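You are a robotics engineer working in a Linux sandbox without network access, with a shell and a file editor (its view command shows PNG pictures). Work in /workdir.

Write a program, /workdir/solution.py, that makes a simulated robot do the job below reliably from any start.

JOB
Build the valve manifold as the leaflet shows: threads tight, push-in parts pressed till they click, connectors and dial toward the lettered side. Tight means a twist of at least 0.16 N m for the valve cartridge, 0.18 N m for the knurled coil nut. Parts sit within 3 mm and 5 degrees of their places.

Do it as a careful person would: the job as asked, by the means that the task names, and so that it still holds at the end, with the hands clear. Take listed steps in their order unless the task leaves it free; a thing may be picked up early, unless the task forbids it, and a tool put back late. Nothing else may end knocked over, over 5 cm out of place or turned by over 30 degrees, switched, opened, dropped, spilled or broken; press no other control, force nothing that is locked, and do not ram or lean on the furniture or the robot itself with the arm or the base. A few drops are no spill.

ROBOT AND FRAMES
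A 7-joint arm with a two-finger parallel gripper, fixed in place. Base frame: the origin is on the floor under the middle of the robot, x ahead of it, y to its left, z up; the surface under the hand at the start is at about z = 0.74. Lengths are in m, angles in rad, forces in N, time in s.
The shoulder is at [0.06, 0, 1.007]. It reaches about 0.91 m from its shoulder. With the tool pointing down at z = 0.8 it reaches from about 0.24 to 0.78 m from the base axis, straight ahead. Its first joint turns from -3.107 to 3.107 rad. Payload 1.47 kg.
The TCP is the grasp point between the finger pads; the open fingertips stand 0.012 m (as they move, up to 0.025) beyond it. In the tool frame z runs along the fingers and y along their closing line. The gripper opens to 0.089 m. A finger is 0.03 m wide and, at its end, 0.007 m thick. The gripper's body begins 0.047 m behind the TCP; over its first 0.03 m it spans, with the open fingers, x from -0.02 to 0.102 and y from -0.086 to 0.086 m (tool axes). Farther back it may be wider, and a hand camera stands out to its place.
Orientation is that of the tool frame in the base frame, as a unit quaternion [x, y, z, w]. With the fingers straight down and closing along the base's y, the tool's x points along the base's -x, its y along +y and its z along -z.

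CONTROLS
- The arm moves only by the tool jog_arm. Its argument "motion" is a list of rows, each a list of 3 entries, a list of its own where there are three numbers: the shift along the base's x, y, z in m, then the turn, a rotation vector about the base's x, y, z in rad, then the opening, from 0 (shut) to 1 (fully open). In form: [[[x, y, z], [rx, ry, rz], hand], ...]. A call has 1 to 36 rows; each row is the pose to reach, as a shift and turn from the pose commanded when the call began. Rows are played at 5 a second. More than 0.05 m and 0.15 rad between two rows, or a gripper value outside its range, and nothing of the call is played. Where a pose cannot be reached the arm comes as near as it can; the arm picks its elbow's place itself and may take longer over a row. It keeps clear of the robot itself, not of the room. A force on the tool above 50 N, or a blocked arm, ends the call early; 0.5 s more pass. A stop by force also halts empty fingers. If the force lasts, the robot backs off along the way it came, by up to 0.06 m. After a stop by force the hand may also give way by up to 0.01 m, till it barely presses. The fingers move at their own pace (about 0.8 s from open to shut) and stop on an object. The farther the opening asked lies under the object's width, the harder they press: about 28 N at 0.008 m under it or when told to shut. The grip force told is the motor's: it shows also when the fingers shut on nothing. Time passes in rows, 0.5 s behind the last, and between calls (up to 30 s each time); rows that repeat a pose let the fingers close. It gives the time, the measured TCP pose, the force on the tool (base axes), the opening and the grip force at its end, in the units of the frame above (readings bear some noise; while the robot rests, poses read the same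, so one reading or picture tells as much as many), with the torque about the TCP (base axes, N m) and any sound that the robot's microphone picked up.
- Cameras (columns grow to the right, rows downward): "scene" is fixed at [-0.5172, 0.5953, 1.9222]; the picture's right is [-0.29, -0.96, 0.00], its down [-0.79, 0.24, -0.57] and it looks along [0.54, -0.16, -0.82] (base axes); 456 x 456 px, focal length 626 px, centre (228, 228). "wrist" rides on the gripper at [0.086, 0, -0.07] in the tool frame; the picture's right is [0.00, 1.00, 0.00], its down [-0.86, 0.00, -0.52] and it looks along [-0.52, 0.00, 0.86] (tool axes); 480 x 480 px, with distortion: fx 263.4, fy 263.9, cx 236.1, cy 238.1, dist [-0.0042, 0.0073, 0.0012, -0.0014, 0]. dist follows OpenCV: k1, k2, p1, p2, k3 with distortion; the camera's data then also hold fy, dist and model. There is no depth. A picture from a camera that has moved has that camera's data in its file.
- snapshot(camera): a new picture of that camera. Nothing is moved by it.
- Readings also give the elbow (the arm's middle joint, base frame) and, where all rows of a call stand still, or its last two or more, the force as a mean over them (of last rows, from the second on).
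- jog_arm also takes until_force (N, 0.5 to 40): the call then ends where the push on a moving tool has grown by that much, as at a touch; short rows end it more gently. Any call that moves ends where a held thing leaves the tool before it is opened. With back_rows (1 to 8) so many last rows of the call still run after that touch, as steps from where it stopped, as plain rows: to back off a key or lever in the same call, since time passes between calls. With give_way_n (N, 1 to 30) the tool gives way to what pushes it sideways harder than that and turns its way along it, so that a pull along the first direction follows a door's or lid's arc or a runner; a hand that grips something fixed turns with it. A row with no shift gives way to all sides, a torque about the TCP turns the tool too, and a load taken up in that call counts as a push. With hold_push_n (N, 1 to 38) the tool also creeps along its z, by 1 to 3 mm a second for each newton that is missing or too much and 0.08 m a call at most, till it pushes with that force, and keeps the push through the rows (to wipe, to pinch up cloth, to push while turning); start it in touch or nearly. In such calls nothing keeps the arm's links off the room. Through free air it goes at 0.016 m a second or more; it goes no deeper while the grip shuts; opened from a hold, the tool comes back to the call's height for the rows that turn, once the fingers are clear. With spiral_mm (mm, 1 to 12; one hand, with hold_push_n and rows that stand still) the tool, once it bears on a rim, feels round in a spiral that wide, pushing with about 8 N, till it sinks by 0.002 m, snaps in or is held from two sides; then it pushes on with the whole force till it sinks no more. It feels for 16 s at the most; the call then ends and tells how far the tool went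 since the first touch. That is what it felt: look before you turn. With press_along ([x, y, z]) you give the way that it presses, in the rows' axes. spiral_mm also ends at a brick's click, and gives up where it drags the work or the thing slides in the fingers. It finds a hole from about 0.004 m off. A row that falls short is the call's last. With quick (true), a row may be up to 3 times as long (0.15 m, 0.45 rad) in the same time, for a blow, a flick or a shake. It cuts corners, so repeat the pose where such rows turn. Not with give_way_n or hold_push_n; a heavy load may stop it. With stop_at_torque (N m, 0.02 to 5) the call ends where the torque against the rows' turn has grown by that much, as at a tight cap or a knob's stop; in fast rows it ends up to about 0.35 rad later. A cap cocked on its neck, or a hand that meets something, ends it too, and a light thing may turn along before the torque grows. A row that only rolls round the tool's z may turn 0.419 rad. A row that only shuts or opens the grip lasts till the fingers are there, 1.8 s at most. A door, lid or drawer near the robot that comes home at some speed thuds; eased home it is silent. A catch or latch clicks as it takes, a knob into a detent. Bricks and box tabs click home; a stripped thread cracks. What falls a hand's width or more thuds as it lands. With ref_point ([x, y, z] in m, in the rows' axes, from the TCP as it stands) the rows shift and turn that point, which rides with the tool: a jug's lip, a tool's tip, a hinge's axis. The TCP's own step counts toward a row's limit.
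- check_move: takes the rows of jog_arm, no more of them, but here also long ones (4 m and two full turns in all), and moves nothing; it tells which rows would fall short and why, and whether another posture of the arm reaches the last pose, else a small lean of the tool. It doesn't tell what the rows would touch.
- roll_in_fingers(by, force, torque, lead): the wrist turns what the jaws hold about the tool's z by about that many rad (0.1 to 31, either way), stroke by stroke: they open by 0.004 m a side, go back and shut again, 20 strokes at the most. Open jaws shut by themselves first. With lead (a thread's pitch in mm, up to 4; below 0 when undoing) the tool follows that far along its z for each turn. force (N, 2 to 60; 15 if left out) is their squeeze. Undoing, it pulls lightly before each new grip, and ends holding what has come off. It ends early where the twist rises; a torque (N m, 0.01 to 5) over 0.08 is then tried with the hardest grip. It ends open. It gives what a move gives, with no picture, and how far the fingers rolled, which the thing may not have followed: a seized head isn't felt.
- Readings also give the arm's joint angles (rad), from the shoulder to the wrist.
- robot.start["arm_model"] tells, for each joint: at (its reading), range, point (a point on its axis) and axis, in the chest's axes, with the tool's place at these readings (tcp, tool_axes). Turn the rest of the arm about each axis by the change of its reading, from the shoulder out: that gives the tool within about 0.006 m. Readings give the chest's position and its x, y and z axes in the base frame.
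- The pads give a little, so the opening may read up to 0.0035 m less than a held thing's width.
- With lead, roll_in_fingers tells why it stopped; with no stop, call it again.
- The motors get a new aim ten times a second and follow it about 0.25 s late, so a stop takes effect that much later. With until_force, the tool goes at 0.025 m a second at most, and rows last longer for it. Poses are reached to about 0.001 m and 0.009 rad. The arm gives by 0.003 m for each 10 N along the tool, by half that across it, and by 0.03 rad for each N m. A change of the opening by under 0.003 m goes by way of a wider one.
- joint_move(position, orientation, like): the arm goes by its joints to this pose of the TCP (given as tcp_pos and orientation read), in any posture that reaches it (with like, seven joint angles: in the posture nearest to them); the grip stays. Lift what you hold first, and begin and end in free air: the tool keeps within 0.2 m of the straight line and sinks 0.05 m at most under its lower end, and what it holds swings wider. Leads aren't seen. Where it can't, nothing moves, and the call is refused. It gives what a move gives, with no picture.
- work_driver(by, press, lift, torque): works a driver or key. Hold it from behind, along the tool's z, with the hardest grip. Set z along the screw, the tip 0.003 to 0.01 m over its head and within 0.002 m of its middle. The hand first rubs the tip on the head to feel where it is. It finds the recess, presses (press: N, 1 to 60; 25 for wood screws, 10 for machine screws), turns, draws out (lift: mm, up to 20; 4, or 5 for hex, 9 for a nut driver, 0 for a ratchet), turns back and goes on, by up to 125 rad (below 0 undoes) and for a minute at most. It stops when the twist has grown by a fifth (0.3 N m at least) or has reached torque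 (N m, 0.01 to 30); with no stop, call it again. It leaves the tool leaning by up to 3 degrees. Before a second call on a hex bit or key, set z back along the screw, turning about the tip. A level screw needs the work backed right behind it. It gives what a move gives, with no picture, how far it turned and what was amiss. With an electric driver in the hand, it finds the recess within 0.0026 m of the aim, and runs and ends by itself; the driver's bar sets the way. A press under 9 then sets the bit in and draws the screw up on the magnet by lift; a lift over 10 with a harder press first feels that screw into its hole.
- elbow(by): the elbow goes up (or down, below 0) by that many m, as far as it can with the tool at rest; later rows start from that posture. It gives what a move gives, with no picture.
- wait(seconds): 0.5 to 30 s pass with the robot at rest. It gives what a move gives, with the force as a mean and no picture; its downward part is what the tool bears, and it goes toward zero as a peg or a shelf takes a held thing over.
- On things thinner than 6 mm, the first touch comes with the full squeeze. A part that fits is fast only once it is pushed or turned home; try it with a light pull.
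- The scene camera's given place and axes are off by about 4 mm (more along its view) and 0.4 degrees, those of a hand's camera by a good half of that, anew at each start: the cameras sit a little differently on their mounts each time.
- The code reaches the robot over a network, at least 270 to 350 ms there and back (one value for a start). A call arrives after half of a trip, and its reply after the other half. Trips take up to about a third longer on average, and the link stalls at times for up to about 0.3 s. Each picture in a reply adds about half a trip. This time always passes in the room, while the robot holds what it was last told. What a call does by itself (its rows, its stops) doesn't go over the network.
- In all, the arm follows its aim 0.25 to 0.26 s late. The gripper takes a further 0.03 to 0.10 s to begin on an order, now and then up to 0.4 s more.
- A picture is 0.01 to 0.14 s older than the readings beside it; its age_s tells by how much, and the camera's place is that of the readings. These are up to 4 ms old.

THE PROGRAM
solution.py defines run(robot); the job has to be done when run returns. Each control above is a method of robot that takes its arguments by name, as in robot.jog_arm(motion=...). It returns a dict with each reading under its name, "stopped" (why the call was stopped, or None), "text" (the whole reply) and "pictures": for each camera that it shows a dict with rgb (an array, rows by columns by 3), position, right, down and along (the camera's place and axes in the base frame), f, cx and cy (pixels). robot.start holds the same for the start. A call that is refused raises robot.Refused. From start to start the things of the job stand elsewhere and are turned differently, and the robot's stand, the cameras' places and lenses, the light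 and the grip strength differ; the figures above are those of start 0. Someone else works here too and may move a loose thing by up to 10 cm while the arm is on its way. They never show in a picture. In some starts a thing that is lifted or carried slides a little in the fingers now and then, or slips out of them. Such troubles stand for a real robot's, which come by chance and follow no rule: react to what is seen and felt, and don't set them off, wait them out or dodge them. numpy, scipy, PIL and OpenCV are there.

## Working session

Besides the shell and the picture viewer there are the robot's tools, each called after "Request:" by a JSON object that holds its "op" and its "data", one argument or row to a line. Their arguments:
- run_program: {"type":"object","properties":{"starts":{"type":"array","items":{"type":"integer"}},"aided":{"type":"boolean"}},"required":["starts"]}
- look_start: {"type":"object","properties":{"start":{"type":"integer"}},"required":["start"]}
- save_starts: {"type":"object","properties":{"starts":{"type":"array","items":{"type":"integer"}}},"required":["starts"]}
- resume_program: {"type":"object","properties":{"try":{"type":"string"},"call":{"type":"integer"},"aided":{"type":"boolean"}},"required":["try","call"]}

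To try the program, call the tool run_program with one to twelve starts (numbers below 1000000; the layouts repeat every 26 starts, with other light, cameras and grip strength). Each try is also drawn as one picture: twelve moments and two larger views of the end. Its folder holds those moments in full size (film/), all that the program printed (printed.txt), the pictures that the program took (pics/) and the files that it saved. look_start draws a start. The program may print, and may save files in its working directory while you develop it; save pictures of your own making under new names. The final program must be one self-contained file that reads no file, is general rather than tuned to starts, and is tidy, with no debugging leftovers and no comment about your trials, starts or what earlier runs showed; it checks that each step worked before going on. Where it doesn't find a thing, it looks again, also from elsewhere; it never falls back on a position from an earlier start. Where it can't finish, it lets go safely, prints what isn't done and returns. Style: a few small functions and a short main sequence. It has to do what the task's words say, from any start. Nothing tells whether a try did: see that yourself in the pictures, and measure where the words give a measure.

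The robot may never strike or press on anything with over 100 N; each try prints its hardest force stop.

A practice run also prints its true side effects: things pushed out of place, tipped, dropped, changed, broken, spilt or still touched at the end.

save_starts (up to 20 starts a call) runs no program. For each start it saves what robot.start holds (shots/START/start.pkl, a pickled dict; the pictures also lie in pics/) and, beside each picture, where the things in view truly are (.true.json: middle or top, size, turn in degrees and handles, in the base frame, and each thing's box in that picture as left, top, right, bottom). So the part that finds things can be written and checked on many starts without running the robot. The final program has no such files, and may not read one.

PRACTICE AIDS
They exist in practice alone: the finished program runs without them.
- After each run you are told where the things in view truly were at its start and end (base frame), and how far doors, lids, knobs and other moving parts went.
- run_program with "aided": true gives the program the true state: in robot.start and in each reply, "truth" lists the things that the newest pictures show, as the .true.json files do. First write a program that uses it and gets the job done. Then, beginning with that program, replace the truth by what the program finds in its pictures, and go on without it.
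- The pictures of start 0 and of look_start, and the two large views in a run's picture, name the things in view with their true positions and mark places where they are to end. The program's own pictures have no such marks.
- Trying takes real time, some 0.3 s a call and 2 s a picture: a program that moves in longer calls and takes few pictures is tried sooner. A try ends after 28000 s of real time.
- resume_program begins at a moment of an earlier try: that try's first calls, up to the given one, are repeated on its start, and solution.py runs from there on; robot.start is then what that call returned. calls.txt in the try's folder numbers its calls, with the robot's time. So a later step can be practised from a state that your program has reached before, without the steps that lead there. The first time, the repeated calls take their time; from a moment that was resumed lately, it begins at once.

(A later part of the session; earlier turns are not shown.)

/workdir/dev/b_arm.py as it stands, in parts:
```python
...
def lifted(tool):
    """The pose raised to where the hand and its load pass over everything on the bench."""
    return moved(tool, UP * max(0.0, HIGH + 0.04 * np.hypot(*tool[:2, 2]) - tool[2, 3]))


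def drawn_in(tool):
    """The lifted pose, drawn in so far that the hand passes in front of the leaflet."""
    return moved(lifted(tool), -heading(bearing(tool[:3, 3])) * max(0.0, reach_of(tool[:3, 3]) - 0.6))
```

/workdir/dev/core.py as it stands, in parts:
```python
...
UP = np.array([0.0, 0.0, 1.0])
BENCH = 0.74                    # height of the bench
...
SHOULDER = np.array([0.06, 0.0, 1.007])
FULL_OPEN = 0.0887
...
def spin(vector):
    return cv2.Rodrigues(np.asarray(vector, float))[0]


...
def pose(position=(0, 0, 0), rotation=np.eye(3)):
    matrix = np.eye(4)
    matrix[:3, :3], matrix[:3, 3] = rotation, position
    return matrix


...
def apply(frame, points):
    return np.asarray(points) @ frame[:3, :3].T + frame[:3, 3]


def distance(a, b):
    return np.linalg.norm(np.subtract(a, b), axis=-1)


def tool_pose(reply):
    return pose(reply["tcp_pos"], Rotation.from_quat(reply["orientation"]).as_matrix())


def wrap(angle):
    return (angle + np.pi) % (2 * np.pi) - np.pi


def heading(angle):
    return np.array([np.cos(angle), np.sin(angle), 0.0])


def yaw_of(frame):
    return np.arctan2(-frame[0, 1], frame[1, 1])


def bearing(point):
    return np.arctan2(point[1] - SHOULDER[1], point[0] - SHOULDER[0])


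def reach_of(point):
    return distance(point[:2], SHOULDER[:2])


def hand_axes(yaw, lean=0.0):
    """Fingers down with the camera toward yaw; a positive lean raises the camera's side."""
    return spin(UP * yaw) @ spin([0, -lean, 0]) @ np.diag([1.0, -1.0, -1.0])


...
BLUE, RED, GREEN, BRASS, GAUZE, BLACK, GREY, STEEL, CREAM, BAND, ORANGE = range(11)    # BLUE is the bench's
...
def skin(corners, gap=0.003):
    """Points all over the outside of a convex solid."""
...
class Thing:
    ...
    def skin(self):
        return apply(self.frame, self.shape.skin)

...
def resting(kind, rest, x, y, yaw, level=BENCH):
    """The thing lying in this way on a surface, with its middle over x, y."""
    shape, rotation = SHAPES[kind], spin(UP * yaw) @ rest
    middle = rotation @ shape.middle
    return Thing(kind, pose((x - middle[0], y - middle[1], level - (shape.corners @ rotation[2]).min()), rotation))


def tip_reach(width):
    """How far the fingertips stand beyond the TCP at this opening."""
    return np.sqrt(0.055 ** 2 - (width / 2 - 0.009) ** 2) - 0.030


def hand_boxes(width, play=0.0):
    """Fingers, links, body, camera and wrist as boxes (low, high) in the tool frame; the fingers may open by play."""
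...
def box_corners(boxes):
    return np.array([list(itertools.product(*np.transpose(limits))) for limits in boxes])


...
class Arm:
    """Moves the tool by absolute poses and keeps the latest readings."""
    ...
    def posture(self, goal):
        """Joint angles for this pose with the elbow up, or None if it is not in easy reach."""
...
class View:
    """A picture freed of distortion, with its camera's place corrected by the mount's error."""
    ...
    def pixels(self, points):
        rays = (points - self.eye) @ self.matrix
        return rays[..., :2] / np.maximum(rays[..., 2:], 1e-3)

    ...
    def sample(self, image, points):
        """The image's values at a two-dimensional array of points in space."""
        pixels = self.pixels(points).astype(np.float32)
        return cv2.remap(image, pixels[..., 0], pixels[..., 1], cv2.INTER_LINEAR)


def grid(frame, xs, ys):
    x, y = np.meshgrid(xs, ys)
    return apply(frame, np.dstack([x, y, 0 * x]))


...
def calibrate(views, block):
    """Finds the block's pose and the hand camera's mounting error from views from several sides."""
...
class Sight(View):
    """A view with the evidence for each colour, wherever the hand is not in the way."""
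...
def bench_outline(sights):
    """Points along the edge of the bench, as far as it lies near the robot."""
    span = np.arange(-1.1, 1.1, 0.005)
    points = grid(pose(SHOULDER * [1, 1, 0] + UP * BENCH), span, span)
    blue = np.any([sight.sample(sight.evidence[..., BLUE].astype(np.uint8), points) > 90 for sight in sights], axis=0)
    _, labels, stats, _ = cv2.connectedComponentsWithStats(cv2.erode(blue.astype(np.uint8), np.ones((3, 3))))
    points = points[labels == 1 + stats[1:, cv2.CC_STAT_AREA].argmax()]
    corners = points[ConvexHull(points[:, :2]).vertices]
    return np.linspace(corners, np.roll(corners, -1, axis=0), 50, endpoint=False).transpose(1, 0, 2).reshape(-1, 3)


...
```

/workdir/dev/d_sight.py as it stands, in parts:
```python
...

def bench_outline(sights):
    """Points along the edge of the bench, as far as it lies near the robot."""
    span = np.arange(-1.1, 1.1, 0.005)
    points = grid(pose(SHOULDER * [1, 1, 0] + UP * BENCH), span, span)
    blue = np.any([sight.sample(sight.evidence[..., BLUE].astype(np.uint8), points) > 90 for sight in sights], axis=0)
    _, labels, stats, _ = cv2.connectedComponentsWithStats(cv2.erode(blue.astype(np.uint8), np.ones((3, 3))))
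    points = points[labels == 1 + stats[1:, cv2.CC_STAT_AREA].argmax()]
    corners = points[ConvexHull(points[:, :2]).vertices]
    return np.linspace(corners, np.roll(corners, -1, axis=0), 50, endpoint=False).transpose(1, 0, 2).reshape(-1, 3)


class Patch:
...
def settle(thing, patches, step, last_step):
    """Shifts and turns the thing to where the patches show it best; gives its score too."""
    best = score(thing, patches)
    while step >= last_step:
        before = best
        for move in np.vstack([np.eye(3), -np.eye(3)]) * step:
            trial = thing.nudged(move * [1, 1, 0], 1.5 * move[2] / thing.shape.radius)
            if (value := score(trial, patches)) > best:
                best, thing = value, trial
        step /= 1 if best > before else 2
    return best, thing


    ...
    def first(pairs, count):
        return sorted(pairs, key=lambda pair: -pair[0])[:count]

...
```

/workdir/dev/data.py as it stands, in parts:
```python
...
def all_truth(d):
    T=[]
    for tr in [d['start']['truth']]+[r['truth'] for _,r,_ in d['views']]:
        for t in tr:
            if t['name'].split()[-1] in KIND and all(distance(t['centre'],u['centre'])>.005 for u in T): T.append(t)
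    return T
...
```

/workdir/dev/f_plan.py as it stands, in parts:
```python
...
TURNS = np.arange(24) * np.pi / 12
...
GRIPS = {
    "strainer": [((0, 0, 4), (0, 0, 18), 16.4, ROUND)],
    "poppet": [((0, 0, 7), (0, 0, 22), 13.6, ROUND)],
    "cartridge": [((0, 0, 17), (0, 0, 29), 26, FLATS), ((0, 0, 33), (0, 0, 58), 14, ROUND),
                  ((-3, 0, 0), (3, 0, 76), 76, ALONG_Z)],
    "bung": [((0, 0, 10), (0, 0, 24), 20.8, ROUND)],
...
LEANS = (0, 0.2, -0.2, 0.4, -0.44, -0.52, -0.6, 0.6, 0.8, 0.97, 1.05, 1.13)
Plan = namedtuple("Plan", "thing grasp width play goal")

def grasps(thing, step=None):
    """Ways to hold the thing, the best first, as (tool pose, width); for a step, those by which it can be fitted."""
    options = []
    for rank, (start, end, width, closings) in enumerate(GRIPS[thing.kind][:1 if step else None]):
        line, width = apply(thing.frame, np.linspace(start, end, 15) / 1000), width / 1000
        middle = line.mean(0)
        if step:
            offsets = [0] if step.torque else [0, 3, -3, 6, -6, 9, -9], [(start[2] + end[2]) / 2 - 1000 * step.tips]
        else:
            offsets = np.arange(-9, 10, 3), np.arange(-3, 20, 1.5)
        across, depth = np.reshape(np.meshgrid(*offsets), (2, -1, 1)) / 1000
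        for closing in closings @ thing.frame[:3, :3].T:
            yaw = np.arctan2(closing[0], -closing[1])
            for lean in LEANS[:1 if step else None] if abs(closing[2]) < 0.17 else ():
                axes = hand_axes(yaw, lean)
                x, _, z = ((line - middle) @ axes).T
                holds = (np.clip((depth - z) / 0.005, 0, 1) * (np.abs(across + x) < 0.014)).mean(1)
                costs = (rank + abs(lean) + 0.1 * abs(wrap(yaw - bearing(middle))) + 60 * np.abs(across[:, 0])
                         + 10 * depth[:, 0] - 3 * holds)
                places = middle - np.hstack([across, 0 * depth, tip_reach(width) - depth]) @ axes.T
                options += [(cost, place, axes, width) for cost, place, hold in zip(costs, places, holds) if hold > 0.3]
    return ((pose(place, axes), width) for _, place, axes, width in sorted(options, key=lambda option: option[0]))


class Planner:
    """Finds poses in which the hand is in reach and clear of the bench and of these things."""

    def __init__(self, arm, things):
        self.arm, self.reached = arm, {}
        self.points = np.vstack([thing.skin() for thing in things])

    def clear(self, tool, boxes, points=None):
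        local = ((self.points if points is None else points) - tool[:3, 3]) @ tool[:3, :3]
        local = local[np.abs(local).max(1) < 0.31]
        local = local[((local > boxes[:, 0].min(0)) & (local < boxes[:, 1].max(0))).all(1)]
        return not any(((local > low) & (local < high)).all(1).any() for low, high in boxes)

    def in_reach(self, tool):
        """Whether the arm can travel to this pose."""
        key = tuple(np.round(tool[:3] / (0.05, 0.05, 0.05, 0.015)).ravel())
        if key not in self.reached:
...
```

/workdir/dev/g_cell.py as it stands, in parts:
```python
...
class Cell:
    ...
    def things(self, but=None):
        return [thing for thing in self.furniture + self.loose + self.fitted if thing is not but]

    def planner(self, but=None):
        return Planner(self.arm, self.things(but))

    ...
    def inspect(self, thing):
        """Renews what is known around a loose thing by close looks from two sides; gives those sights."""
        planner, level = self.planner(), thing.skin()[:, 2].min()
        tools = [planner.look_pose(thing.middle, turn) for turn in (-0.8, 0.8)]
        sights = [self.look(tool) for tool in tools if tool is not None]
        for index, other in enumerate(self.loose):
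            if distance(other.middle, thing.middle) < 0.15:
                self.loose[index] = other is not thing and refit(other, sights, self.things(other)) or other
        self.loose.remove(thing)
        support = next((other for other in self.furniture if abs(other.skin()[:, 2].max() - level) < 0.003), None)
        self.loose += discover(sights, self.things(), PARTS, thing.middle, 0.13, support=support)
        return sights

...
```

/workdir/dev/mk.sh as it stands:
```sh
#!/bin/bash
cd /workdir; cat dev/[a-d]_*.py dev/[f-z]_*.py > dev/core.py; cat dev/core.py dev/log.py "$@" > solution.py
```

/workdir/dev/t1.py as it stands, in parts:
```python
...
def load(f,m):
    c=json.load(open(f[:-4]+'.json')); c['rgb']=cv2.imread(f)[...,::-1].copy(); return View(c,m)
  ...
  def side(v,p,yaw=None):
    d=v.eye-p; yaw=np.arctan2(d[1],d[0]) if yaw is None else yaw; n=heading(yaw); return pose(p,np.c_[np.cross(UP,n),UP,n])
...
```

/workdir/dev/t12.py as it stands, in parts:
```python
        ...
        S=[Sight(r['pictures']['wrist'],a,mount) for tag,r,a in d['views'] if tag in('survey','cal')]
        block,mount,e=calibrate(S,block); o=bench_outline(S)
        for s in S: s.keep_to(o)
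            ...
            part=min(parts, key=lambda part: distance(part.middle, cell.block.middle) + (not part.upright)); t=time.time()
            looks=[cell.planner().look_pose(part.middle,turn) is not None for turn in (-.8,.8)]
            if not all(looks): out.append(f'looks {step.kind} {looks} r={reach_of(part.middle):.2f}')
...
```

View /workdir/tmp/a.png

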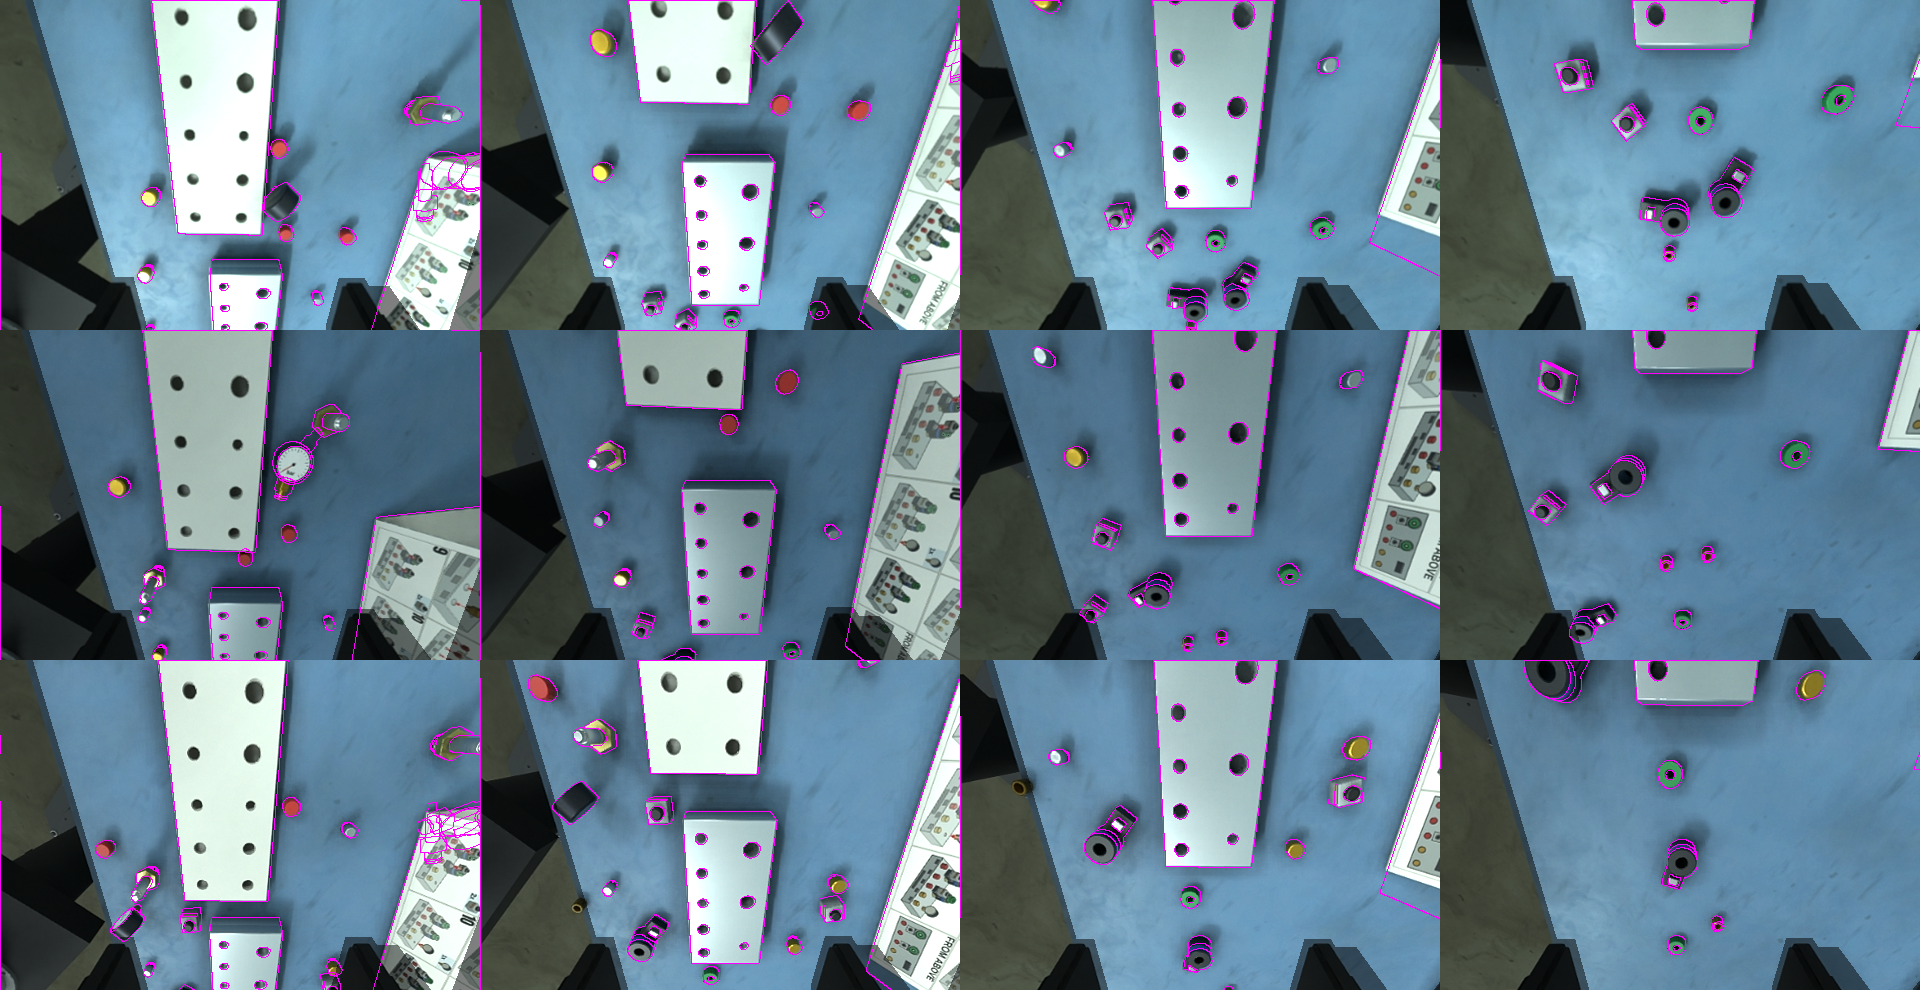

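```bash
cd /workdir; cat > dev/t15.py <<'E'
exec(open('/workdir/dev/core.py').read()); exec(open('/workdir/dev/data.py').read())
import sys
sets=pickle.load(open('tmp/sets.pkl','rb')); ims=[]
f,d,block,mount=sets[1]; o,W,F=pickle.load(open(f'tmp/world1.pkl','rb'))
S=[Sight(r['pictures']['wrist'],a,mount) for tag,r,a in d['views'] if tag in('survey',)]
for s in S[2:4]:
    im=np.clip(s.rgb*1.3,0,255).astype(np.uint8); 
    for p in s.pixels(o): 
        if abs(p).max()<1000: cv2.circle(im,tuple(map(int,p)),1,(255,0,255),-1)
    ims.append(im[:330,:240]); ims.append(np.dstack([s.evidence[...,BLUE].astype(np.uint8)*2]*3)[:330,:240])
cv2.imwrite('tmp/a.png',cv2.resize(np.hstack(ims)[...,::-1],None,fx=1.6,fy=1.6))
for k in range(9):
    f,d,block,mount=sets[k]; o,W,F=pickle.load(open(f'tmp/world{k}.pkl','rb'))
    e=ConvexHull(o[:,:2]).equations; P=np.array([t['centre'][:2] for t in all_truth(d)])
    inv=np.linalg.inv(W[0][1])
    print(f[-16:-9],np.sort(-(P@e[:,:2].T+e[:,2]).max(1))[:3].round(3),'front',apply(inv,o)[:,1].min().round(3),'shoulder',apply(inv,SHOULDER).round(2),[(k,(inv@fr)[:2,3].round(3),round(np.degrees(yaw_of(inv@fr)))) for k,fr in W[1:]])
E
python dev/t15.py
```

```text
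_start1 [0.033 0.056 0.057] front -0.188 shoulder [ 0.02 -0.51  0.22] [('rack', array([-0.296,  0.004]), 180), ('leaflet', array([-0.088,  0.249]), -3)]
start11 [-0.005  0.049  0.082] front -0.186 shoulder [ 0.02 -0.46  0.22] [('rack', array([-0.296,  0.005]), 180), ('leaflet', array([-0.038,  0.285]), 5)]
start13 [0.03  0.038 0.041] front -0.187 shoulder [ 0.08 -0.44  0.22] [('rack', array([-0.296,  0.004]), 180), ('leaflet', array([-0.043,  0.251]), 1)]
start15 [0.036 0.044 0.045] front -0.187 shoulder [ 0.03 -0.39  0.22] [('leaflet', array([-0.061,  0.249]), 10), ('rack', array([-0.296,  0.004]), -180)]
start17 [0.028 0.033 0.059] front -0.187 shoulder [ 0.02 -0.51  0.22] [('rack', array([-0.292,  0.026]), 176), ('leaflet', array([0.068, 0.25 ]), 4)]
start18 [0.033 0.046 0.075] front -0.187 shoulder [ 0.08 -0.39  0.22] [('rack', array([-0.272,  0.026]), -177), ('leaflet', array([-0.033,  0.296]), -2)]
_start2 [0.027 0.051 0.069] front -0.191 shoulder [ 0.03 -0.39  0.22] [('leaflet', array([-0.031,  0.234]), 3), ('rack', array([-0.296,  0.004]), -180)]
start21 [0.04  0.06  0.073] front -0.189 shoulder [ 0.07 -0.46  0.22] [('rack', array([-0.31 , -0.002]), 179), ('leaflet', array([-0.021,  0.283]), 2)]
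start24 [0.04  0.054 0.063] front -0.189 shoulder [ 0.07 -0.46  0.22] [('rack', array([-0.329, -0.01 ]), 178), ('leaflet', array([-0.023,  0.24 ]), 7)]
```

View /workdir/tmp/a.png

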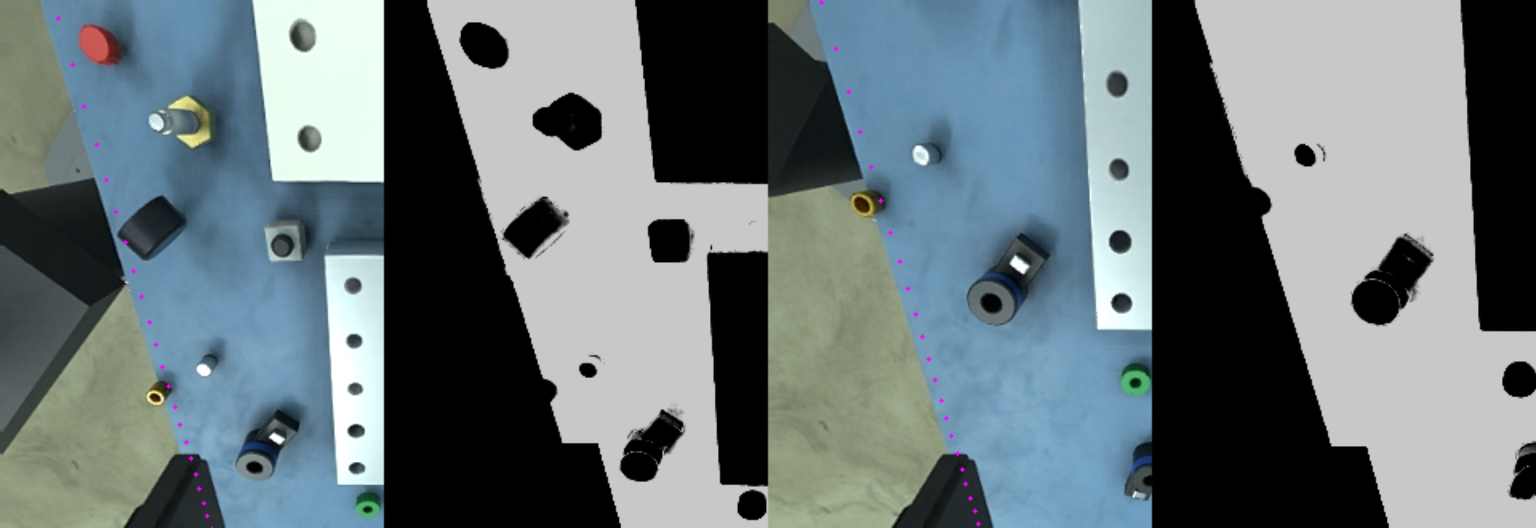

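```bash
cd /workdir; python - <<'E'
s=open('dev/f_plan.py').read()
head=s[:s.index("def grasps(")]
new='''def grasps(thing, step=None):
    """Ways to hold the thing, or for a step those by which it can be fitted.

    Each is a tool pose at the middle of the grip, the grip's width, the shifts from that pose at which the
    pads have enough of the thing, and the cost of each shift.
    """
    for rank, (start, end, width, closings) in enumerate(GRIPS[thing.kind][:1 if step else None]):
        line, width = apply(thing.frame, np.linspace(start, end, 15) / 1000), width / 1000
        middle = line.mean(0)
        if step:
            offsets = [0] if step.torque else np.arange(-9, 10, 3), [(start[2] + end[2]) / 2 - 1000 * step.tips]
        else:
            offsets = np.arange(-9, 10, 3), np.arange(-3, 20, 1.5)
        across, depth = np.reshape(np.meshgrid(*offsets), (2, -1)) / 1000
        shifts = np.c_[across, 0 * depth, depth - tip_reach(width)]
        for closing in closings @ thing.frame[:3, :3].T:
            yaw = np.arctan2(closing[0], -closing[1])
            for lean in LEANS[:1 if step else None] if abs(closing[2]) < 0.17 else ():
                axes = hand_axes(yaw, lean)
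                x, _, z = ((line - middle) @ axes).T[..., None]
                holds = (np.clip((depth - z) / 0.005, 0, 1) * (np.abs(across - x) < 0.014)).mean(0)
                costs = (rank + abs(lean) + 0.1 * abs(wrap(yaw - bearing(middle))) + 60 * np.abs(across)
                         + 10 * depth - 3 * holds)
                yield pose(middle, axes), width, shifts[holds > 0.3], costs[holds > 0.3]


def clear(points, tool, boxes, shifts=np.zeros((1, 3))):
    """For each shift of the tool along its own axes, whether its boxes are clear of the bench and the points."""
    lowest = (box_corners(boxes) @ tool[2, :3]).min() + tool[2, 3]
    free = lowest + shifts @ tool[2, :3] > BENCH + 0.0015
    local = (points - tool[:3, 3]) @ tool[:3, :3]
    local = local[np.abs(local[:, 1]) < boxes[:, 1, 1].max()]
    for low, high in boxes:
        if free.any():
            near = local[((local > low + shifts.min(0)) & (local < high + shifts.max(0))).all(1), None] - shifts[free]
            free[free] = ~((near > low) & (near < high)).all(2).any(0)
    return free


class Planner:
    """Finds poses in which the hand is in reach and clear of the bench and of these things."""

    def __init__(self, arm, things):
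        self.arm, self.reached = arm, {}
        self.tree = cKDTree(np.vstack([thing.skin() for thing in things]))

    def around(self, tool):
        """The points of the things that the hand may meet at about this pose."""
        lists = self.tree.query_ball_point(apply(tool, [(0, 0, -0.03), (0, 0, -0.21)]), 0.16)
        return self.tree.data[lists[0] + lists[1]]

    def in_reach(self, tool):
        """Whether the arm can travel to this pose."""
        key = tuple(np.round(tool[:3] / (0.05, 0.05, 0.05, 0.01)).ravel())
        if key not in self.reached:
            stages = [tool, lifted(tool), drawn_in(tool)]
            postures = list(itertools.takewhile(lambda angles: angles is not None, map(self.arm.posture, stages)))
            boxes = hand_boxes(0.04) + [[-0.01], [0.01]]
            self.reached[key] = (len(postures) == 3 and np.abs(np.diff(postures, axis=0)[:, 4::2]).max() < 0.7
                                 and reach_of(apply(stages[2], (0, 0, -0.25))) < 0.66
                                 and all(clear(self.around(at), at, boxes) for at in np.linspace(*stages[1:], 4)))
        return self.reached[key]

    def move(self, thing, goals, step=None, plays=(0.006, 0.003)):
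        """A plan to bring the thing to one of these poses, with as much play round the fingers as can be had."""
        carries, own = np.reshape(goals, (-1, 4, 4)) @ np.linalg.inv(thing.frame), thing.skin()
        for play in plays:
            options = []
            for grasp, width, shifts, costs in grasps(thing, step):
                tools, boxes = carries @ grasp, hand_boxes(width + 0.003, play)
                boxes[..., 0] += np.array([-0.6, 0.6]) * play
                fair = np.flatnonzero((np.abs(tools[:, 2, 1]) < 0.05) & (tools[:, 2, 2] < -0.4))
                if len(fair) and len(shifts):
                    free = clear(own, tools[fair[0]] * [1, 1, 1, 1], boxes, shifts) if False else None
    """
'''
new=new[:new.index("                if len(fair) and len(shifts):")]+'''                if len(fair) and (free := clear(np.vstack([own, self.around(grasp)]), grasp, boxes, shifts)).any():
                    fair = sorted(fair, key=lambda i: -tools[i, :3, 0] @ heading(bearing(tools[i, :3, 3])))
                    options.append((costs[free], shifts[free], grasp, width, boxes, fair))
            for costs, shifts, grasp, width, boxes, fair in sorted(options, key=lambda option: option[0].min()):
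                for index in fair if self.in_reach(grasp @ pose(shifts[costs.argmin()])) else ():
                    tool = carries[index] @ grasp
                    free = clear(own[:0], tool, boxes, shifts).any() and clear(self.around(tool), tool, boxes, shifts)
                    shift = pose(shifts[np.where(free, costs, np.inf).argmin()])
                    if np.any(free) and self.in_reach(tool @ shift) and self.in_reach(grasp @ shift):
                        return Plan(thing, grasp @ shift, width, play, goals[index])
        return None

    def free_spots(self, outline, near, radius):
        """Roomy places well inside the bench and in easy reach, the best first."""
        span = np.arange(-0.6, 0.6, 0.02)
        spots = grid(pose(SHOULDER * [1, 1, 0]), span, span).reshape(-1, 3)[:, :2]
        edges = ConvexHull(outline[:, :2]).equations
        spots = spots[((spots @ edges[:, :2].T + edges[:, 2]).max(1) < -0.07)
                      & (np.abs(distance(spots, SHOULDER[:2]) - 0.47) < 0.13)]
        room = cKDTree(self.tree.data[:, :2]).query(spots)[0] - radius
        chosen = []
        for index in np.argsort(0.05 * distance(spots, near[:2]) - np.minimum(room, 0.08)):
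            if room[index] > 0.02 and all(distance(spots[index], spot) > 0.07 for spot in chosen):
                chosen.append(spots[index])
        return chosen[:8]

    def rearrange(self, thing, outline):
        """A plan to stand the thing up at a free spot, or else to lay it down where that can be done next."""
        def poses(rest, spots):
            return [resting(thing.kind, rest, *spot, yaw).frame for spot in spots for yaw in TURNS[::2]]

        spots = self.free_spots(outline, thing.middle, thing.shape.radius)
        plan = self.move(thing, poses(np.eye(3), spots))
        inverted = thing.frame[2, 2] < -0.9
        rest = thing.shape.rests[-1 if thing.kind == "coil" else 1] if inverted else thing.frame[:3, :3]
        for spot in () if plan or thing.upright else spots:
            beds = [bed for bed in poses(rest, [spot])
                    if self.move(Thing(thing.kind, bed), poses(np.eye(3), [spot]), plays=[0.009])]
            rolls = [bed[:3, :3] @ spin(UP * turn) for bed in beds for turn in TURNS[:None if inverted else 1]]
            if plan := self.move(thing, [resting(thing.kind, roll, *spot, 0).frame for roll in rolls]):
                break
        return plan

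    def look_pose(self, point, side):
        """A pose from which the hand camera has a close view of the point from about this side."""
        outward, boxes = bearing(point), hand_boxes(FULL_OPEN) + [[-0.015], [0.015]]
        for turn, away, lean in itertools.product((0, 0.4, -0.4), (0.11, 0.15, 0.2), (0, 0.25, 0.5, 0.75, -0.25)):
            axes = spin(heading(outward - np.pi / 2) * lean) @ hand_axes(side + turn)
            tool = pose(point - away * axes[:, 2], axes)
            if self.in_reach(tool) and clear(self.around(tool), tool, boxes):
                return tool
        return None
'''
open('dev/f_plan.py','w').write(head+new)
s=open('dev/d_sight.py').read()
s=s.replace('''    span = np.arange(-1.1, 1.1, 0.005)
''','''    span = np.arange(-1.1, 1.1, 0.003)
''').replace("cv2.connectedComponentsWithStats(cv2.erode(blue.astype(np.uint8), np.ones((3, 3))))","cv2.connectedComponentsWithStats(blue)").replace('''    _, labels, stats, _ = cv2.connectedComponentsWithStats(blue)''','''    blue = cv2.morphologyEx(blue.astype(np.uint8), cv2.MORPH_OPEN, np.ones((5, 5)))
    _, labels, stats, _ = cv2.connectedComponentsWithStats(blue)''')
s=s.replace('''        for move in np.vstack([np.eye(3), -np.eye(3)]) * step:
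''','''        for move in np.vstack([np.eye(3), -np.eye(3)]) @ spin(-UP * yaw_of(thing.frame)) * step:
''')
open('dev/d_sight.py','w').write(s)
s=open('dev/g_cell.py').read()
s=s.replace('''        tools = [planner.look_pose(thing.middle, turn) for turn in (-0.8, 0.8)]
''','''        walls = np.vstack([other.skin() for other in self.furniture if other.kind != "leaflet"])
        x, y, _ = thing.middle - walls[distance(walls, thing.middle).argmin()]
        tools = [planner.look_pose(thing.middle, np.arctan2(y, x) + turn) for turn in (-0.8, 0.8)]
''').replace("bench_outline(sights)","bench_outline(sights[3:])")
open('dev/g_cell.py','w').write(s)
s=open('dev/t12.py').read()
s=s.replace("o=bench_outline(S)","o=bench_outline(S[3:])").replace("            looks=[cell.planner().look_pose(part.middle,turn)","            walls = np.vstack([other.skin() for other in cell.furniture if other.kind != 'leaflet']); dx, dy, _ = part.middle - walls[distance(walls, part.middle).argmin()]\n            looks=[cell.planner().look_pose(part.middle,np.arctan2(dy,dx)+turn)")
open('dev/t12.py','w').write(s)
E
python - <<'E'
import numpy as np,cv2
R=cv2.Rodrigues(np.array([0,0,-.5]))[0]; print(np.eye(3)@R, np.cos(.5),np.sin(.5))
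E
dev/mk.sh; rm tmp/world*.pkl; export OMP_NUM_THREADS=1; (timeout 560 python dev/t12.py 0 1 2 3 4 5 > tmp/o1 2>&1 &  timeout 560 python dev/t12.py 6 7 8 9 10 11 > tmp/o2 2>&1; wait); cat tmp/o1 tmp/o2
```

```text
[[ 0.87758256  0.47942554  0.        ]
 [-0.47942554  0.87758256  0.        ]
 [ 0.          0.          1.        ]] 0.8775825618903728 0.479425538604203
_start1 bearing 0.99 0.83 r 0.54
  33s e 0.14 n=18/16 err 1.2 max 3.3 off coil 3.3; yaw coil 5; off coil 2.7; yaw connector 89; EXTRA gauge [0.309 0.64  0.773] up=True; EXTRA stopper [0.061 0.555 0.752] up=True
   tight poppet STUCK connector r=0.84 up=True
start11 bearing 0.45 0.83 r 0.49
  27s e 0.14 n=18/16 err 0.9 max 1.8 EXTRA gauge [0.177 0.336 0.773] up=True; EXTRA stopper [0.091 0.396 0.752] up=True
   [strainer up=True r=0.27 w=0.016399999999999998 lean -0.20 play 0.006] slow strainer 3 [cartridge up=True r=0.80 w=0.026 lean 0.60 play 0.006] slow cartridge 4 STUCK stopper r=0.70 up=False slow stopper 11 [connector up=True r=0.43 w=0.026 lean 0.00 play 0.006]
start13 bearing 0.37 0.17 r 0.48
  26s e 0.17 n=18/16 err 1.1 max 3.7 off coil 3.0; off coil 2.7; off stopper 3.7; EXTRA gauge [0.462 0.558 0.773] up=True; EXTRA stopper [0.414 0.504 0.752] up=True
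   [cartridge up=True r=0.77 w=0.026 lean 0.40 play 0.006] slow cartridge 3 [stopper up=True r=0.71 w=0.0188 lean 0.20 play 0.006] STUCK stopper r=0.60 up=False slow stopper 9
start15 bearing 0.36 0.07 r 0.42
  18s e 0.15 n=18/16 err 1.0 max 2.9 yaw coil -4; off coil 2.3; off poppet 2.9; yaw connector 90; EXTRA gauge [0.352 0.47  0.75 ] up=False; EXTRA stopper [0.403 0.484 0.749] up=False
   [poppet up=True r=0.27 w=0.0136 lean -0.20 play 0.006] STUCK stopper r=0.59 up=False slow stopper 8 [gauge up=False r=0.55 w=0.043 lean -0.44 play 0.003]
start17 bearing 0.26 0.83 r 0.54
  25s e 0.14 n=18/16 err 0.9 max 2.0 EXTRA gauge [0.256 0.395 0.773] up=True; EXTRA stopper [0.274 0.646 0.752] up=True
   [cartridge up=True r=0.78 w=0.026 lean 0.40 play 0.006] [poppet up=True r=0.76 w=0.0136 lean 0.40 play 0.006] slow poppet 4 STUCK bung r=0.47 up=False slow bung 9
start18 bearing 0.52 0.19 r 0.43
  24s e 0.13 n=18/16 err 1.2 max 3.3 off coil 3.3; off cartridge 2.5; EXTRA gauge [0.551 0.533 0.773] up=True; EXTRA stopper [0.364 0.462 0.752] up=True
   STUCK cartridge r=0.38 up=False slow cartridge 4 [poppet up=True r=0.28 w=0.0136 lean -0.20 play 0.006] [stopper up=True r=0.71 w=0.0188 lean 0.20 play 0.006] slow stopper 3 [gauge up=True r=0.73 w=0.043 lean 0.20 play 0.006] [gauge up=True r=0.41 w=0.043 lean 0.00 play 0.006] [gauge up=True r=0.41 w=0.043 lean 0.00 play 0.006]
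_start2 bearing 0.5 0.07 r 0.42
  35s e 0.14 n=18/16 err 1.1 max 3.0 off poppet 3.0; EXTRA gauge [0.553 0.432 0.773] up=True; EXTRA stopper [0.365 0.505 0.752] up=True
   [strainer up=True r=0.24 w=0.016399999999999998 lean -0.20 play 0.006] slow strainer 4 STUCK cartridge r=0.37 up=False slow cartridge 5
start21 bearing 0.38 0.93 r 0.49
  50s e 0.17 n=28/17 err 1.3 max 2.3 off coil 2.0; off strainer 2.3; EXTRA gauge [0.222 0.594 0.773] up=True; EXTRA connector [0.413 0.012 0.758] up=False; EXTRA cartridge [0.364 0.064 0.751] up=False; EXTRA cartridge [0.307 0.122 0.751] up=False; EXTRA cartridge [ 0.51  -0.083  0.751] up=False; EXTRA poppet [ 0.545 -0.115  0.747] up=False; EXTRA poppet [ 0.457 -0.026  0.747] up=False; EXTRA cartridge [0.342 0.085 0.751] up=False; EXTRA poppet [0.398 0.032 0.747] up=False; EXTRA connector [ 0.432 -0.007  0.758] up=False; EXTRA poppet [ 0.476 -0.046  0.747] up=False
   [cartridge up=True r=0.80 w=0.026 lean 0.60 play 0.006] slow cartridge 3 [cartridge up=True r=0.77 w=0.026 lean 0.40 play 0.006] slow cartridge 4 STUCK stopper r=0.65 up=True slow stopper 5
start24 bearing 0.55 0.93 r 0.49
  27s e 0.15 n=18/16 err 1.3 max 3.6 off coil 2.0; off coil 3.6; yaw connector 87; EXTRA gauge [0.183 0.644 0.75 ] up=False; EXTRA stopper [0.229 0.525 0.752] up=True
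   [cartridge up=True r=0.72 w=0.026 lean 0.20 play 0.006] slow cartridge 5 [stopper up=True r=0.77 w=0.0188 lean 0.40 play 0.006] slow stopper 4 STUCK gauge r=0.66 up=False slow gauge 6
_start4 bearing -0.29 0.07 r 0.42
  37s e 0.19 n=23/16 err 1.1 max 1.8 yaw coil -4; yaw cartridge -15; EXTRA stopper [0.613 0.139 0.752] up=True; EXTRA cartridge [ 0.254 -0.252  0.751] up=False; EXTRA connector [0.412 0.485 0.758] up=True; EXTRA cartridge [ 0.253 -0.313  0.751] up=False; EXTRA cartridge [ 0.257 -0.135  0.751] up=False; EXTRA cartridge [ 0.253 -0.365  0.751] up=False; EXTRA cartridge [ 0.254 -0.171  0.751] up=False
   [cartridge up=True r=0.71 w=0.026 lean 0.20 play 0.006] slow cartridge 3 [poppet up=True r=0.28 w=0.0136 lean -0.20 play 0.006] [nut up=True r=0.27 w=0.028 lean -0.20 play 0.006] NO gauge
_start7 bearing 0.53 0.74 r 0.54
  30s e 0.17 n=19/16 err 1.0 max 2.8 off coil 2.8; off coil 2.2; yaw connector 89; EXTRA stopper [0.481 0.472 0.752] up=True; EXTRA gauge [0.083 0.651 0.773] up=True; EXTRA connector [0.536 0.379 0.758] up=True
   [stopper up=True r=0.72 w=0.0188 lean 0.20 play 0.006] slow stopper 4 STUCK connector r=0.61 up=True
_start9 bearing 0.37 0.93 r 0.49
  32s e 0.15 n=23/17 err 0.6 max 1.5 EXTRA gauge [0.048 0.454 0.773] up=True; EXTRA cartridge [0.406 0.022 0.751] up=False; EXTRA connector [0.323 0.102 0.758] up=False; EXTRA cartridge [0.362 0.067 0.751] up=False; EXTRA cartridge [ 0.465 -0.046  0.751] up=False; EXTRA connector [ 0.441 -0.017  0.758] up=False
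   [strainer up=True r=0.71 w=0.016399999999999998 lean 0.20 play 0.006] [cartridge up=True r=0.70 w=0.026 lean 0.20 play 0.006] [cartridge up=True r=0.75 w=0.026 lean 0.20 play 0.006] [bung up=True r=0.73 w=0.0208 lean 0.20 play 0.006] STUCK stopper r=0.72 up=False slow stopper 7 [gauge up=True r=0.45 w=0.043 lean 0.00 play 0.006] [gauge up=True r=0.59 w=0.043 lean 0.00 play 0.006] [gauge up=True r=0.59 w=0.043 lean 0.00 play 0.006]
```

```bash
cd /workdir; python - <<'E'
s=open('dev/f_plan.py').read()
s=s.replace('''def clear(points, tool, boxes, shifts=np.zeros((1, 3))):
    """For each shift of the tool along its own axes, whether its boxes are clear of the bench and the points."""
''','''def clear(points, tool, boxes, shifts=np.zeros((1, 3)), margin=0.0):
    """For each shift of the tool along its own axes, whether its boxes are clear of the bench and the points."""
''').replace("    for low, high in boxes:\n        if free.any():","    for low, high in boxes + [[-margin, 0, 0], [margin, 0, 0]]:\n        if free.any():")
s=s.replace("                boxes[..., 0] += np.array([-0.6, 0.6]) * play\n","")
s=s.replace('''                if len(fair) and (free := clear(np.vstack([own, self.around(grasp)]), grasp, boxes, shifts)).any():
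''','''                if not len(fair) or not len(shifts):
                    continue
                if (free := clear(np.vstack([own, self.around(grasp)]), grasp, boxes, shifts, 0.6 * play)).any():
''')
s=s.replace('''                    free = clear(own[:0], tool, boxes, shifts).any() and clear(self.around(tool), tool, boxes, shifts)
                    shift = pose(shifts[np.where(free, costs, np.inf).argmin()])
                    if np.any(free) and''','''                    if not clear(own[:0], tool, boxes, shifts).any():
                        break
                    free = clear(self.around(tool), tool, boxes, shifts, 0.6 * play)
                    shift = pose(shifts[np.where(free, costs, np.inf).argmin()])
                    if free.any() and''')
s=s.replace('''            return [resting(thing.kind, rest, *spot, yaw).frame for spot in spots for yaw in TURNS[::2]]
''','''            yaws = TURNS[4:21:2] if thing.upright else TURNS[::2]     # what stands ends with its front not outward
            return [resting(thing.kind, rest, *spot, bearing(spot) + yaw).frame for spot in spots for yaw in yaws]
''')
open('dev/f_plan.py','w').write(s)
s=open('dev/d_sight.py').read()
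old=s[s.index("    blue = np.any([sight.sample"):s.index("    points = points[labels ==")]
s=s.replace(old,'''    blue = np.any([sight.sample(cv2.erode(sight.evidence[..., BLUE].astype(np.uint8), np.ones((3, 3))), points) > 90
                   for sight in sights], axis=0)
    _, labels, stats, _ = cv2.connectedComponentsWithStats(blue.astype(np.uint8))
''')
open('dev/d_sight.py','w').write(s)
E
dev/mk.sh; cat > dev/t15.py <<'E'
exec(open('/workdir/dev/core.py').read()); exec(open('/workdir/dev/data.py').read())
import sys,types
sets=pickle.load(open('tmp/sets.pkl','rb')); ims=[]
for k in range(12):
    f,d,block,mount=sets[k]
    S=[Sight(r['pictures']['wrist'],a,mount) for tag,r,a in d['views'] if tag in('survey','cal')]
    block,mount,e=calibrate(S,block); o=apply(np.linalg.inv(block),bench_outline(S[3:])); fr=o[o[:,1]<-.15]; fr=fr[np.argsort(fr[:,0])]
    eq=ConvexHull(o[:,:2]).equations; eq=eq[eq[:,1]<-.5]
    print(f[-16:-9],[round(float(np.max(-(eq[:,0]*x+eq[:,2])/eq[:,1])),4) for x in (-.5,-.25,0,.25,.5)],o.min(0)[:2].round(2),o.max(0)[:2].round(2))
f,d,block,mount=sets[0]; o,W,F=pickle.load(open('tmp/world0.pkl','rb'))
arm=Arm(types.SimpleNamespace(start=d['start'])); T=[Thing(*t) for t in W+F]; c=max((t for t in T if t.kind=='connector'),key=lambda t:reach_of(t.middle)); T.remove(c); P=Planner(arm,T)
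for g,w,sh,co in grasps(c):
    b=hand_boxes(w+.003,.003); fr=clear(np.vstack([c.skin(),P.around(g)]),g,b,sh,.002)
    t=g@pose(sh[np.where(fr,co,9).argmin()]); st=[t,lifted(t),drawn_in(t)]; ps=[arm.posture(x) for x in st]
    if ps[0] is not None: print(round(wrap(yaw_of(g)+np.pi-bearing(c.middle)),2),round(np.arcsin(g[2,0]),2),fr.sum(),P.in_reach(t),[None if p is None else p.round(2).tolist() for p in ps],round(reach_of(apply(st[2],(0,0,-.25))),2))
E
python dev/t15.py
```

```text
_start1 [-0.1926, -0.1941, -0.1941, -0.1941, -0.193] [-0.58 -0.19] [0.6 0.5]
start11 [-0.1916, -0.1915, -0.1915, -0.1915, -0.1914] [-0.59 -0.19] [0.59 0.49]
start13 [-0.1916, -0.1914, -0.1912, -0.191, -0.1909] [-0.57 -0.19] [0.59 0.49]
start15 [-0.1907, -0.1926, -0.1923, -0.1921, -0.1918] [-0.6  -0.19] [0.6  0.49]
start17 [-0.1909, -0.1915, -0.1921, -0.1927, -0.1929] [-0.58 -0.19] [0.59 0.49]
start18 [-0.1907, -0.1923, -0.1927, -0.1919, -0.1901] [-0.6  -0.19] [0.6  0.49]
_start2 [-0.1911, -0.1929, -0.1926, -0.1923, -0.1921] [-0.6  -0.19] [0.6  0.49]
start21 [-0.1919, -0.1931, -0.1933, -0.1935, -0.1931] [-0.58 -0.19] [0.6 0.5]
start24 [-0.1919, -0.1933, -0.1932, -0.193, -0.1929] [-0.57 -0.19] [0.6  0.49]
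_start4 [-0.1901, -0.1926, -0.1938, -0.1951, -0.194] [-0.6 -0.2] [0.6  0.49]
_start7 [-0.1909, -0.1926, -0.1928, -0.193, -0.1931] [-0.58 -0.19] [0.59 0.5 ]
_start9 [-0.1902, -0.1921, -0.193, -0.1939, -0.1941] [-0.57 -0.19] [0.6 0.5]
-0.0 0.6 0 True [[0.59, 1.22, 0.0, 0.93, -0.01, 0.39, 0.01], [0.59, 0.97, 0.0, 0.87, -0.0, 0.7, 0.01], [0.59, 0.14, 0.0, 2.17, -0.01, 0.22, 0.01]] 0.46
-0.0 0.97 0 False [[0.59, 1.24, 0.0, 1.21, 0.02, -0.27, -0.02], None, [0.6, 0.18, 0.0, 2.39, 0.02, -0.4, -0.01]] 0.39
-0.0 1.05 0 False [[0.59, 1.28, 0.0, 1.2, 0.02, -0.39, -0.01], None, [0.59, 0.21, 0.0, 2.42, 0.01, -0.54, -0.01]] 0.38
-0.0 1.13 0 True [[0.59, 1.33, 0.0, 1.17, 0.01, -0.49, -0.01], [0.59, 0.83, 0.0, 1.44, 0.03, -0.26, -0.02], [0.59, 0.26, 0.0, 2.43, 0.01, -0.68, -0.01]] 0.37
```

```bash
cd /workdir; cat > dev/t15.py <<'E'
exec(open('/workdir/dev/core.py').read()); exec(open('/workdir/dev/data.py').read())
import sys,types
sets=pickle.load(open('tmp/sets.pkl','rb')); ims=[]
f,d,block,mount=sets[0]; o,W,F=pickle.load(open('tmp/world0.pkl','rb'))
arm=Arm(types.SimpleNamespace(start=d['start'])); T=[Thing(*t) for t in W+F]; c=max((t for t in T if t.kind=='connector'),key=lambda t:reach_of(t.middle)); T.remove(c); P=Planner(arm,T)
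for g,w,sh,co in grasps(c):
    if abs(wrap(yaw_of(g)+np.pi-bearing(c.middle)))<.1:
        b=hand_boxes(w+.003,.003)
        print(round(np.arcsin(g[2,0]),2),len(sh),'bench',clear(c.skin()[:0],g,b,sh).sum(),'own',[int(clear(c.skin(),g,b[[i]],sh).sum()) for i in range(10)],'oth',[int(clear(P.around(g),g,b[[i]],sh).sum()) for i in range(10)])
print(apply(np.linalg.inv(W[0][1]),c.middle))
E
python dev/t15.py
```

```text
0.0 105 bench 77 own [77, 105, 105, 77, 105, 105, 105, 105, 105, 105] oth [77, 105, 105, 77, 105, 105, 0, 0, 105, 105]
0.2 105 bench 66 own [66, 90, 105, 66, 90, 105, 105, 105, 105, 105] oth [66, 90, 105, 66, 90, 105, 0, 0, 105, 105]
-0.2 105 bench 66 own [66, 90, 105, 66, 90, 105, 105, 105, 105, 105] oth [66, 90, 105, 66, 90, 105, 0, 0, 105, 105]
0.4 98 bench 48 own [48, 71, 98, 48, 71, 98, 98, 98, 98, 98] oth [48, 71, 98, 48, 71, 98, 0, 0, 98, 98]
-0.44 98 bench 47 own [47, 70, 98, 47, 70, 98, 98, 98, 98, 98] oth [47, 70, 98, 47, 70, 98, 0, 0, 98, 98]
-0.52 98 bench 42 own [42, 65, 98, 42, 65, 98, 98, 98, 98, 98] oth [42, 65, 98, 42, 65, 98, 0, 0, 98, 98]
-0.6 97 bench 37 own [37, 61, 97, 37, 61, 97, 97, 97, 73, 97] oth [37, 61, 97, 37, 61, 97, 0, 0, 73, 97]
0.6 97 bench 37 own [37, 61, 97, 37, 61, 97, 97, 97, 97, 97] oth [37, 61, 97, 37, 61, 97, 0, 0, 97, 97]
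0.8 96 bench 30 own [30, 51, 96, 30, 51, 96, 96, 96, 96, 96] oth [30, 51, 96, 30, 51, 96, 0, 36, 96, 96]
0.97 90 bench 26 own [26, 40, 90, 26, 40, 90, 90, 90, 90, 90] oth [26, 40, 90, 26, 40, 90, 0, 71, 90, 90]
1.05 90 bench 28 own [28, 39, 90, 28, 39, 90, 90, 90, 90, 90] oth [28, 39, 90, 28, 39, 90, 0, 90, 90, 90]
1.13 89 bench 29 own [29, 39, 87, 29, 39, 87, 89, 89, 89, 89] oth [29, 39, 87, 29, 39, 87, 0, 89, 89, 89]
[ 0.18641336  0.31733364 -0.0245    ]
```

```bash
cd /workdir; cat > dev/t15.py <<'E'
exec(open('/workdir/dev/core.py').read()); exec(open('/workdir/dev/data.py').read())
ims=[]
for k in (0,2,4,7,11,13):
    s=pickle.load(open(f'shots/{k}/start.pkl','rb')); v=View(s['pictures']['scene']); t=tool_pose(s)
    # orthographic-like resample in the tool's y-z plane at x=0
    ys=np.arange(-.11,.11,.0005); zs=np.arange(-.26,.04,.0005)
    Y,Z=np.meshgrid(ys,zs); P=apply(t,np.dstack([0*Y,Y,Z])); im=np.clip(v.sample(v.rgb,P)*1.3,0,255).astype(np.uint8)
    for lo,hi in hand_boxes(s['opening']): cv2.rectangle(im,(int((lo[1]+.11)/.0005),int((lo[2]+.26)/.0005)),(int((hi[1]+.11)/.0005),int((hi[2]+.26)/.0005)),(255,0,255))
    print(k,((v.eye-t[:3,3])@t[:3,:3]).round(2)); ims.append(im)
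cv2.imwrite('tmp/a.png',np.hstack(ims[:4])[...,::-1])
E
python dev/t15.py; ls runs/014_start4/film; python -c "
from PIL import Image;import glob;print([Image.open(f).size for f in glob.glob('/workdir/runs/014_start4/film/*')][:3])"
```

```text
0 [ 0.92  0.37 -0.88]
2 [ 0.32  0.64 -0.42]
4 [ 0.08 -0.7  -0.39]
7 [-0.4  -0.84 -0.44]
11 [-0.39 -0.76 -0.41]
13 [ 0.58  0.85 -0.42]
00_380s.png
01_401s.png
02_422s.png
03_499s.png
04_565s.png
05_595s.png
06_595s.png
07_628s.png
08_662s.png
09_699s.png
10_736s.png
11_768s.png
[(640, 400), (640, 400), (640, 400)]
```

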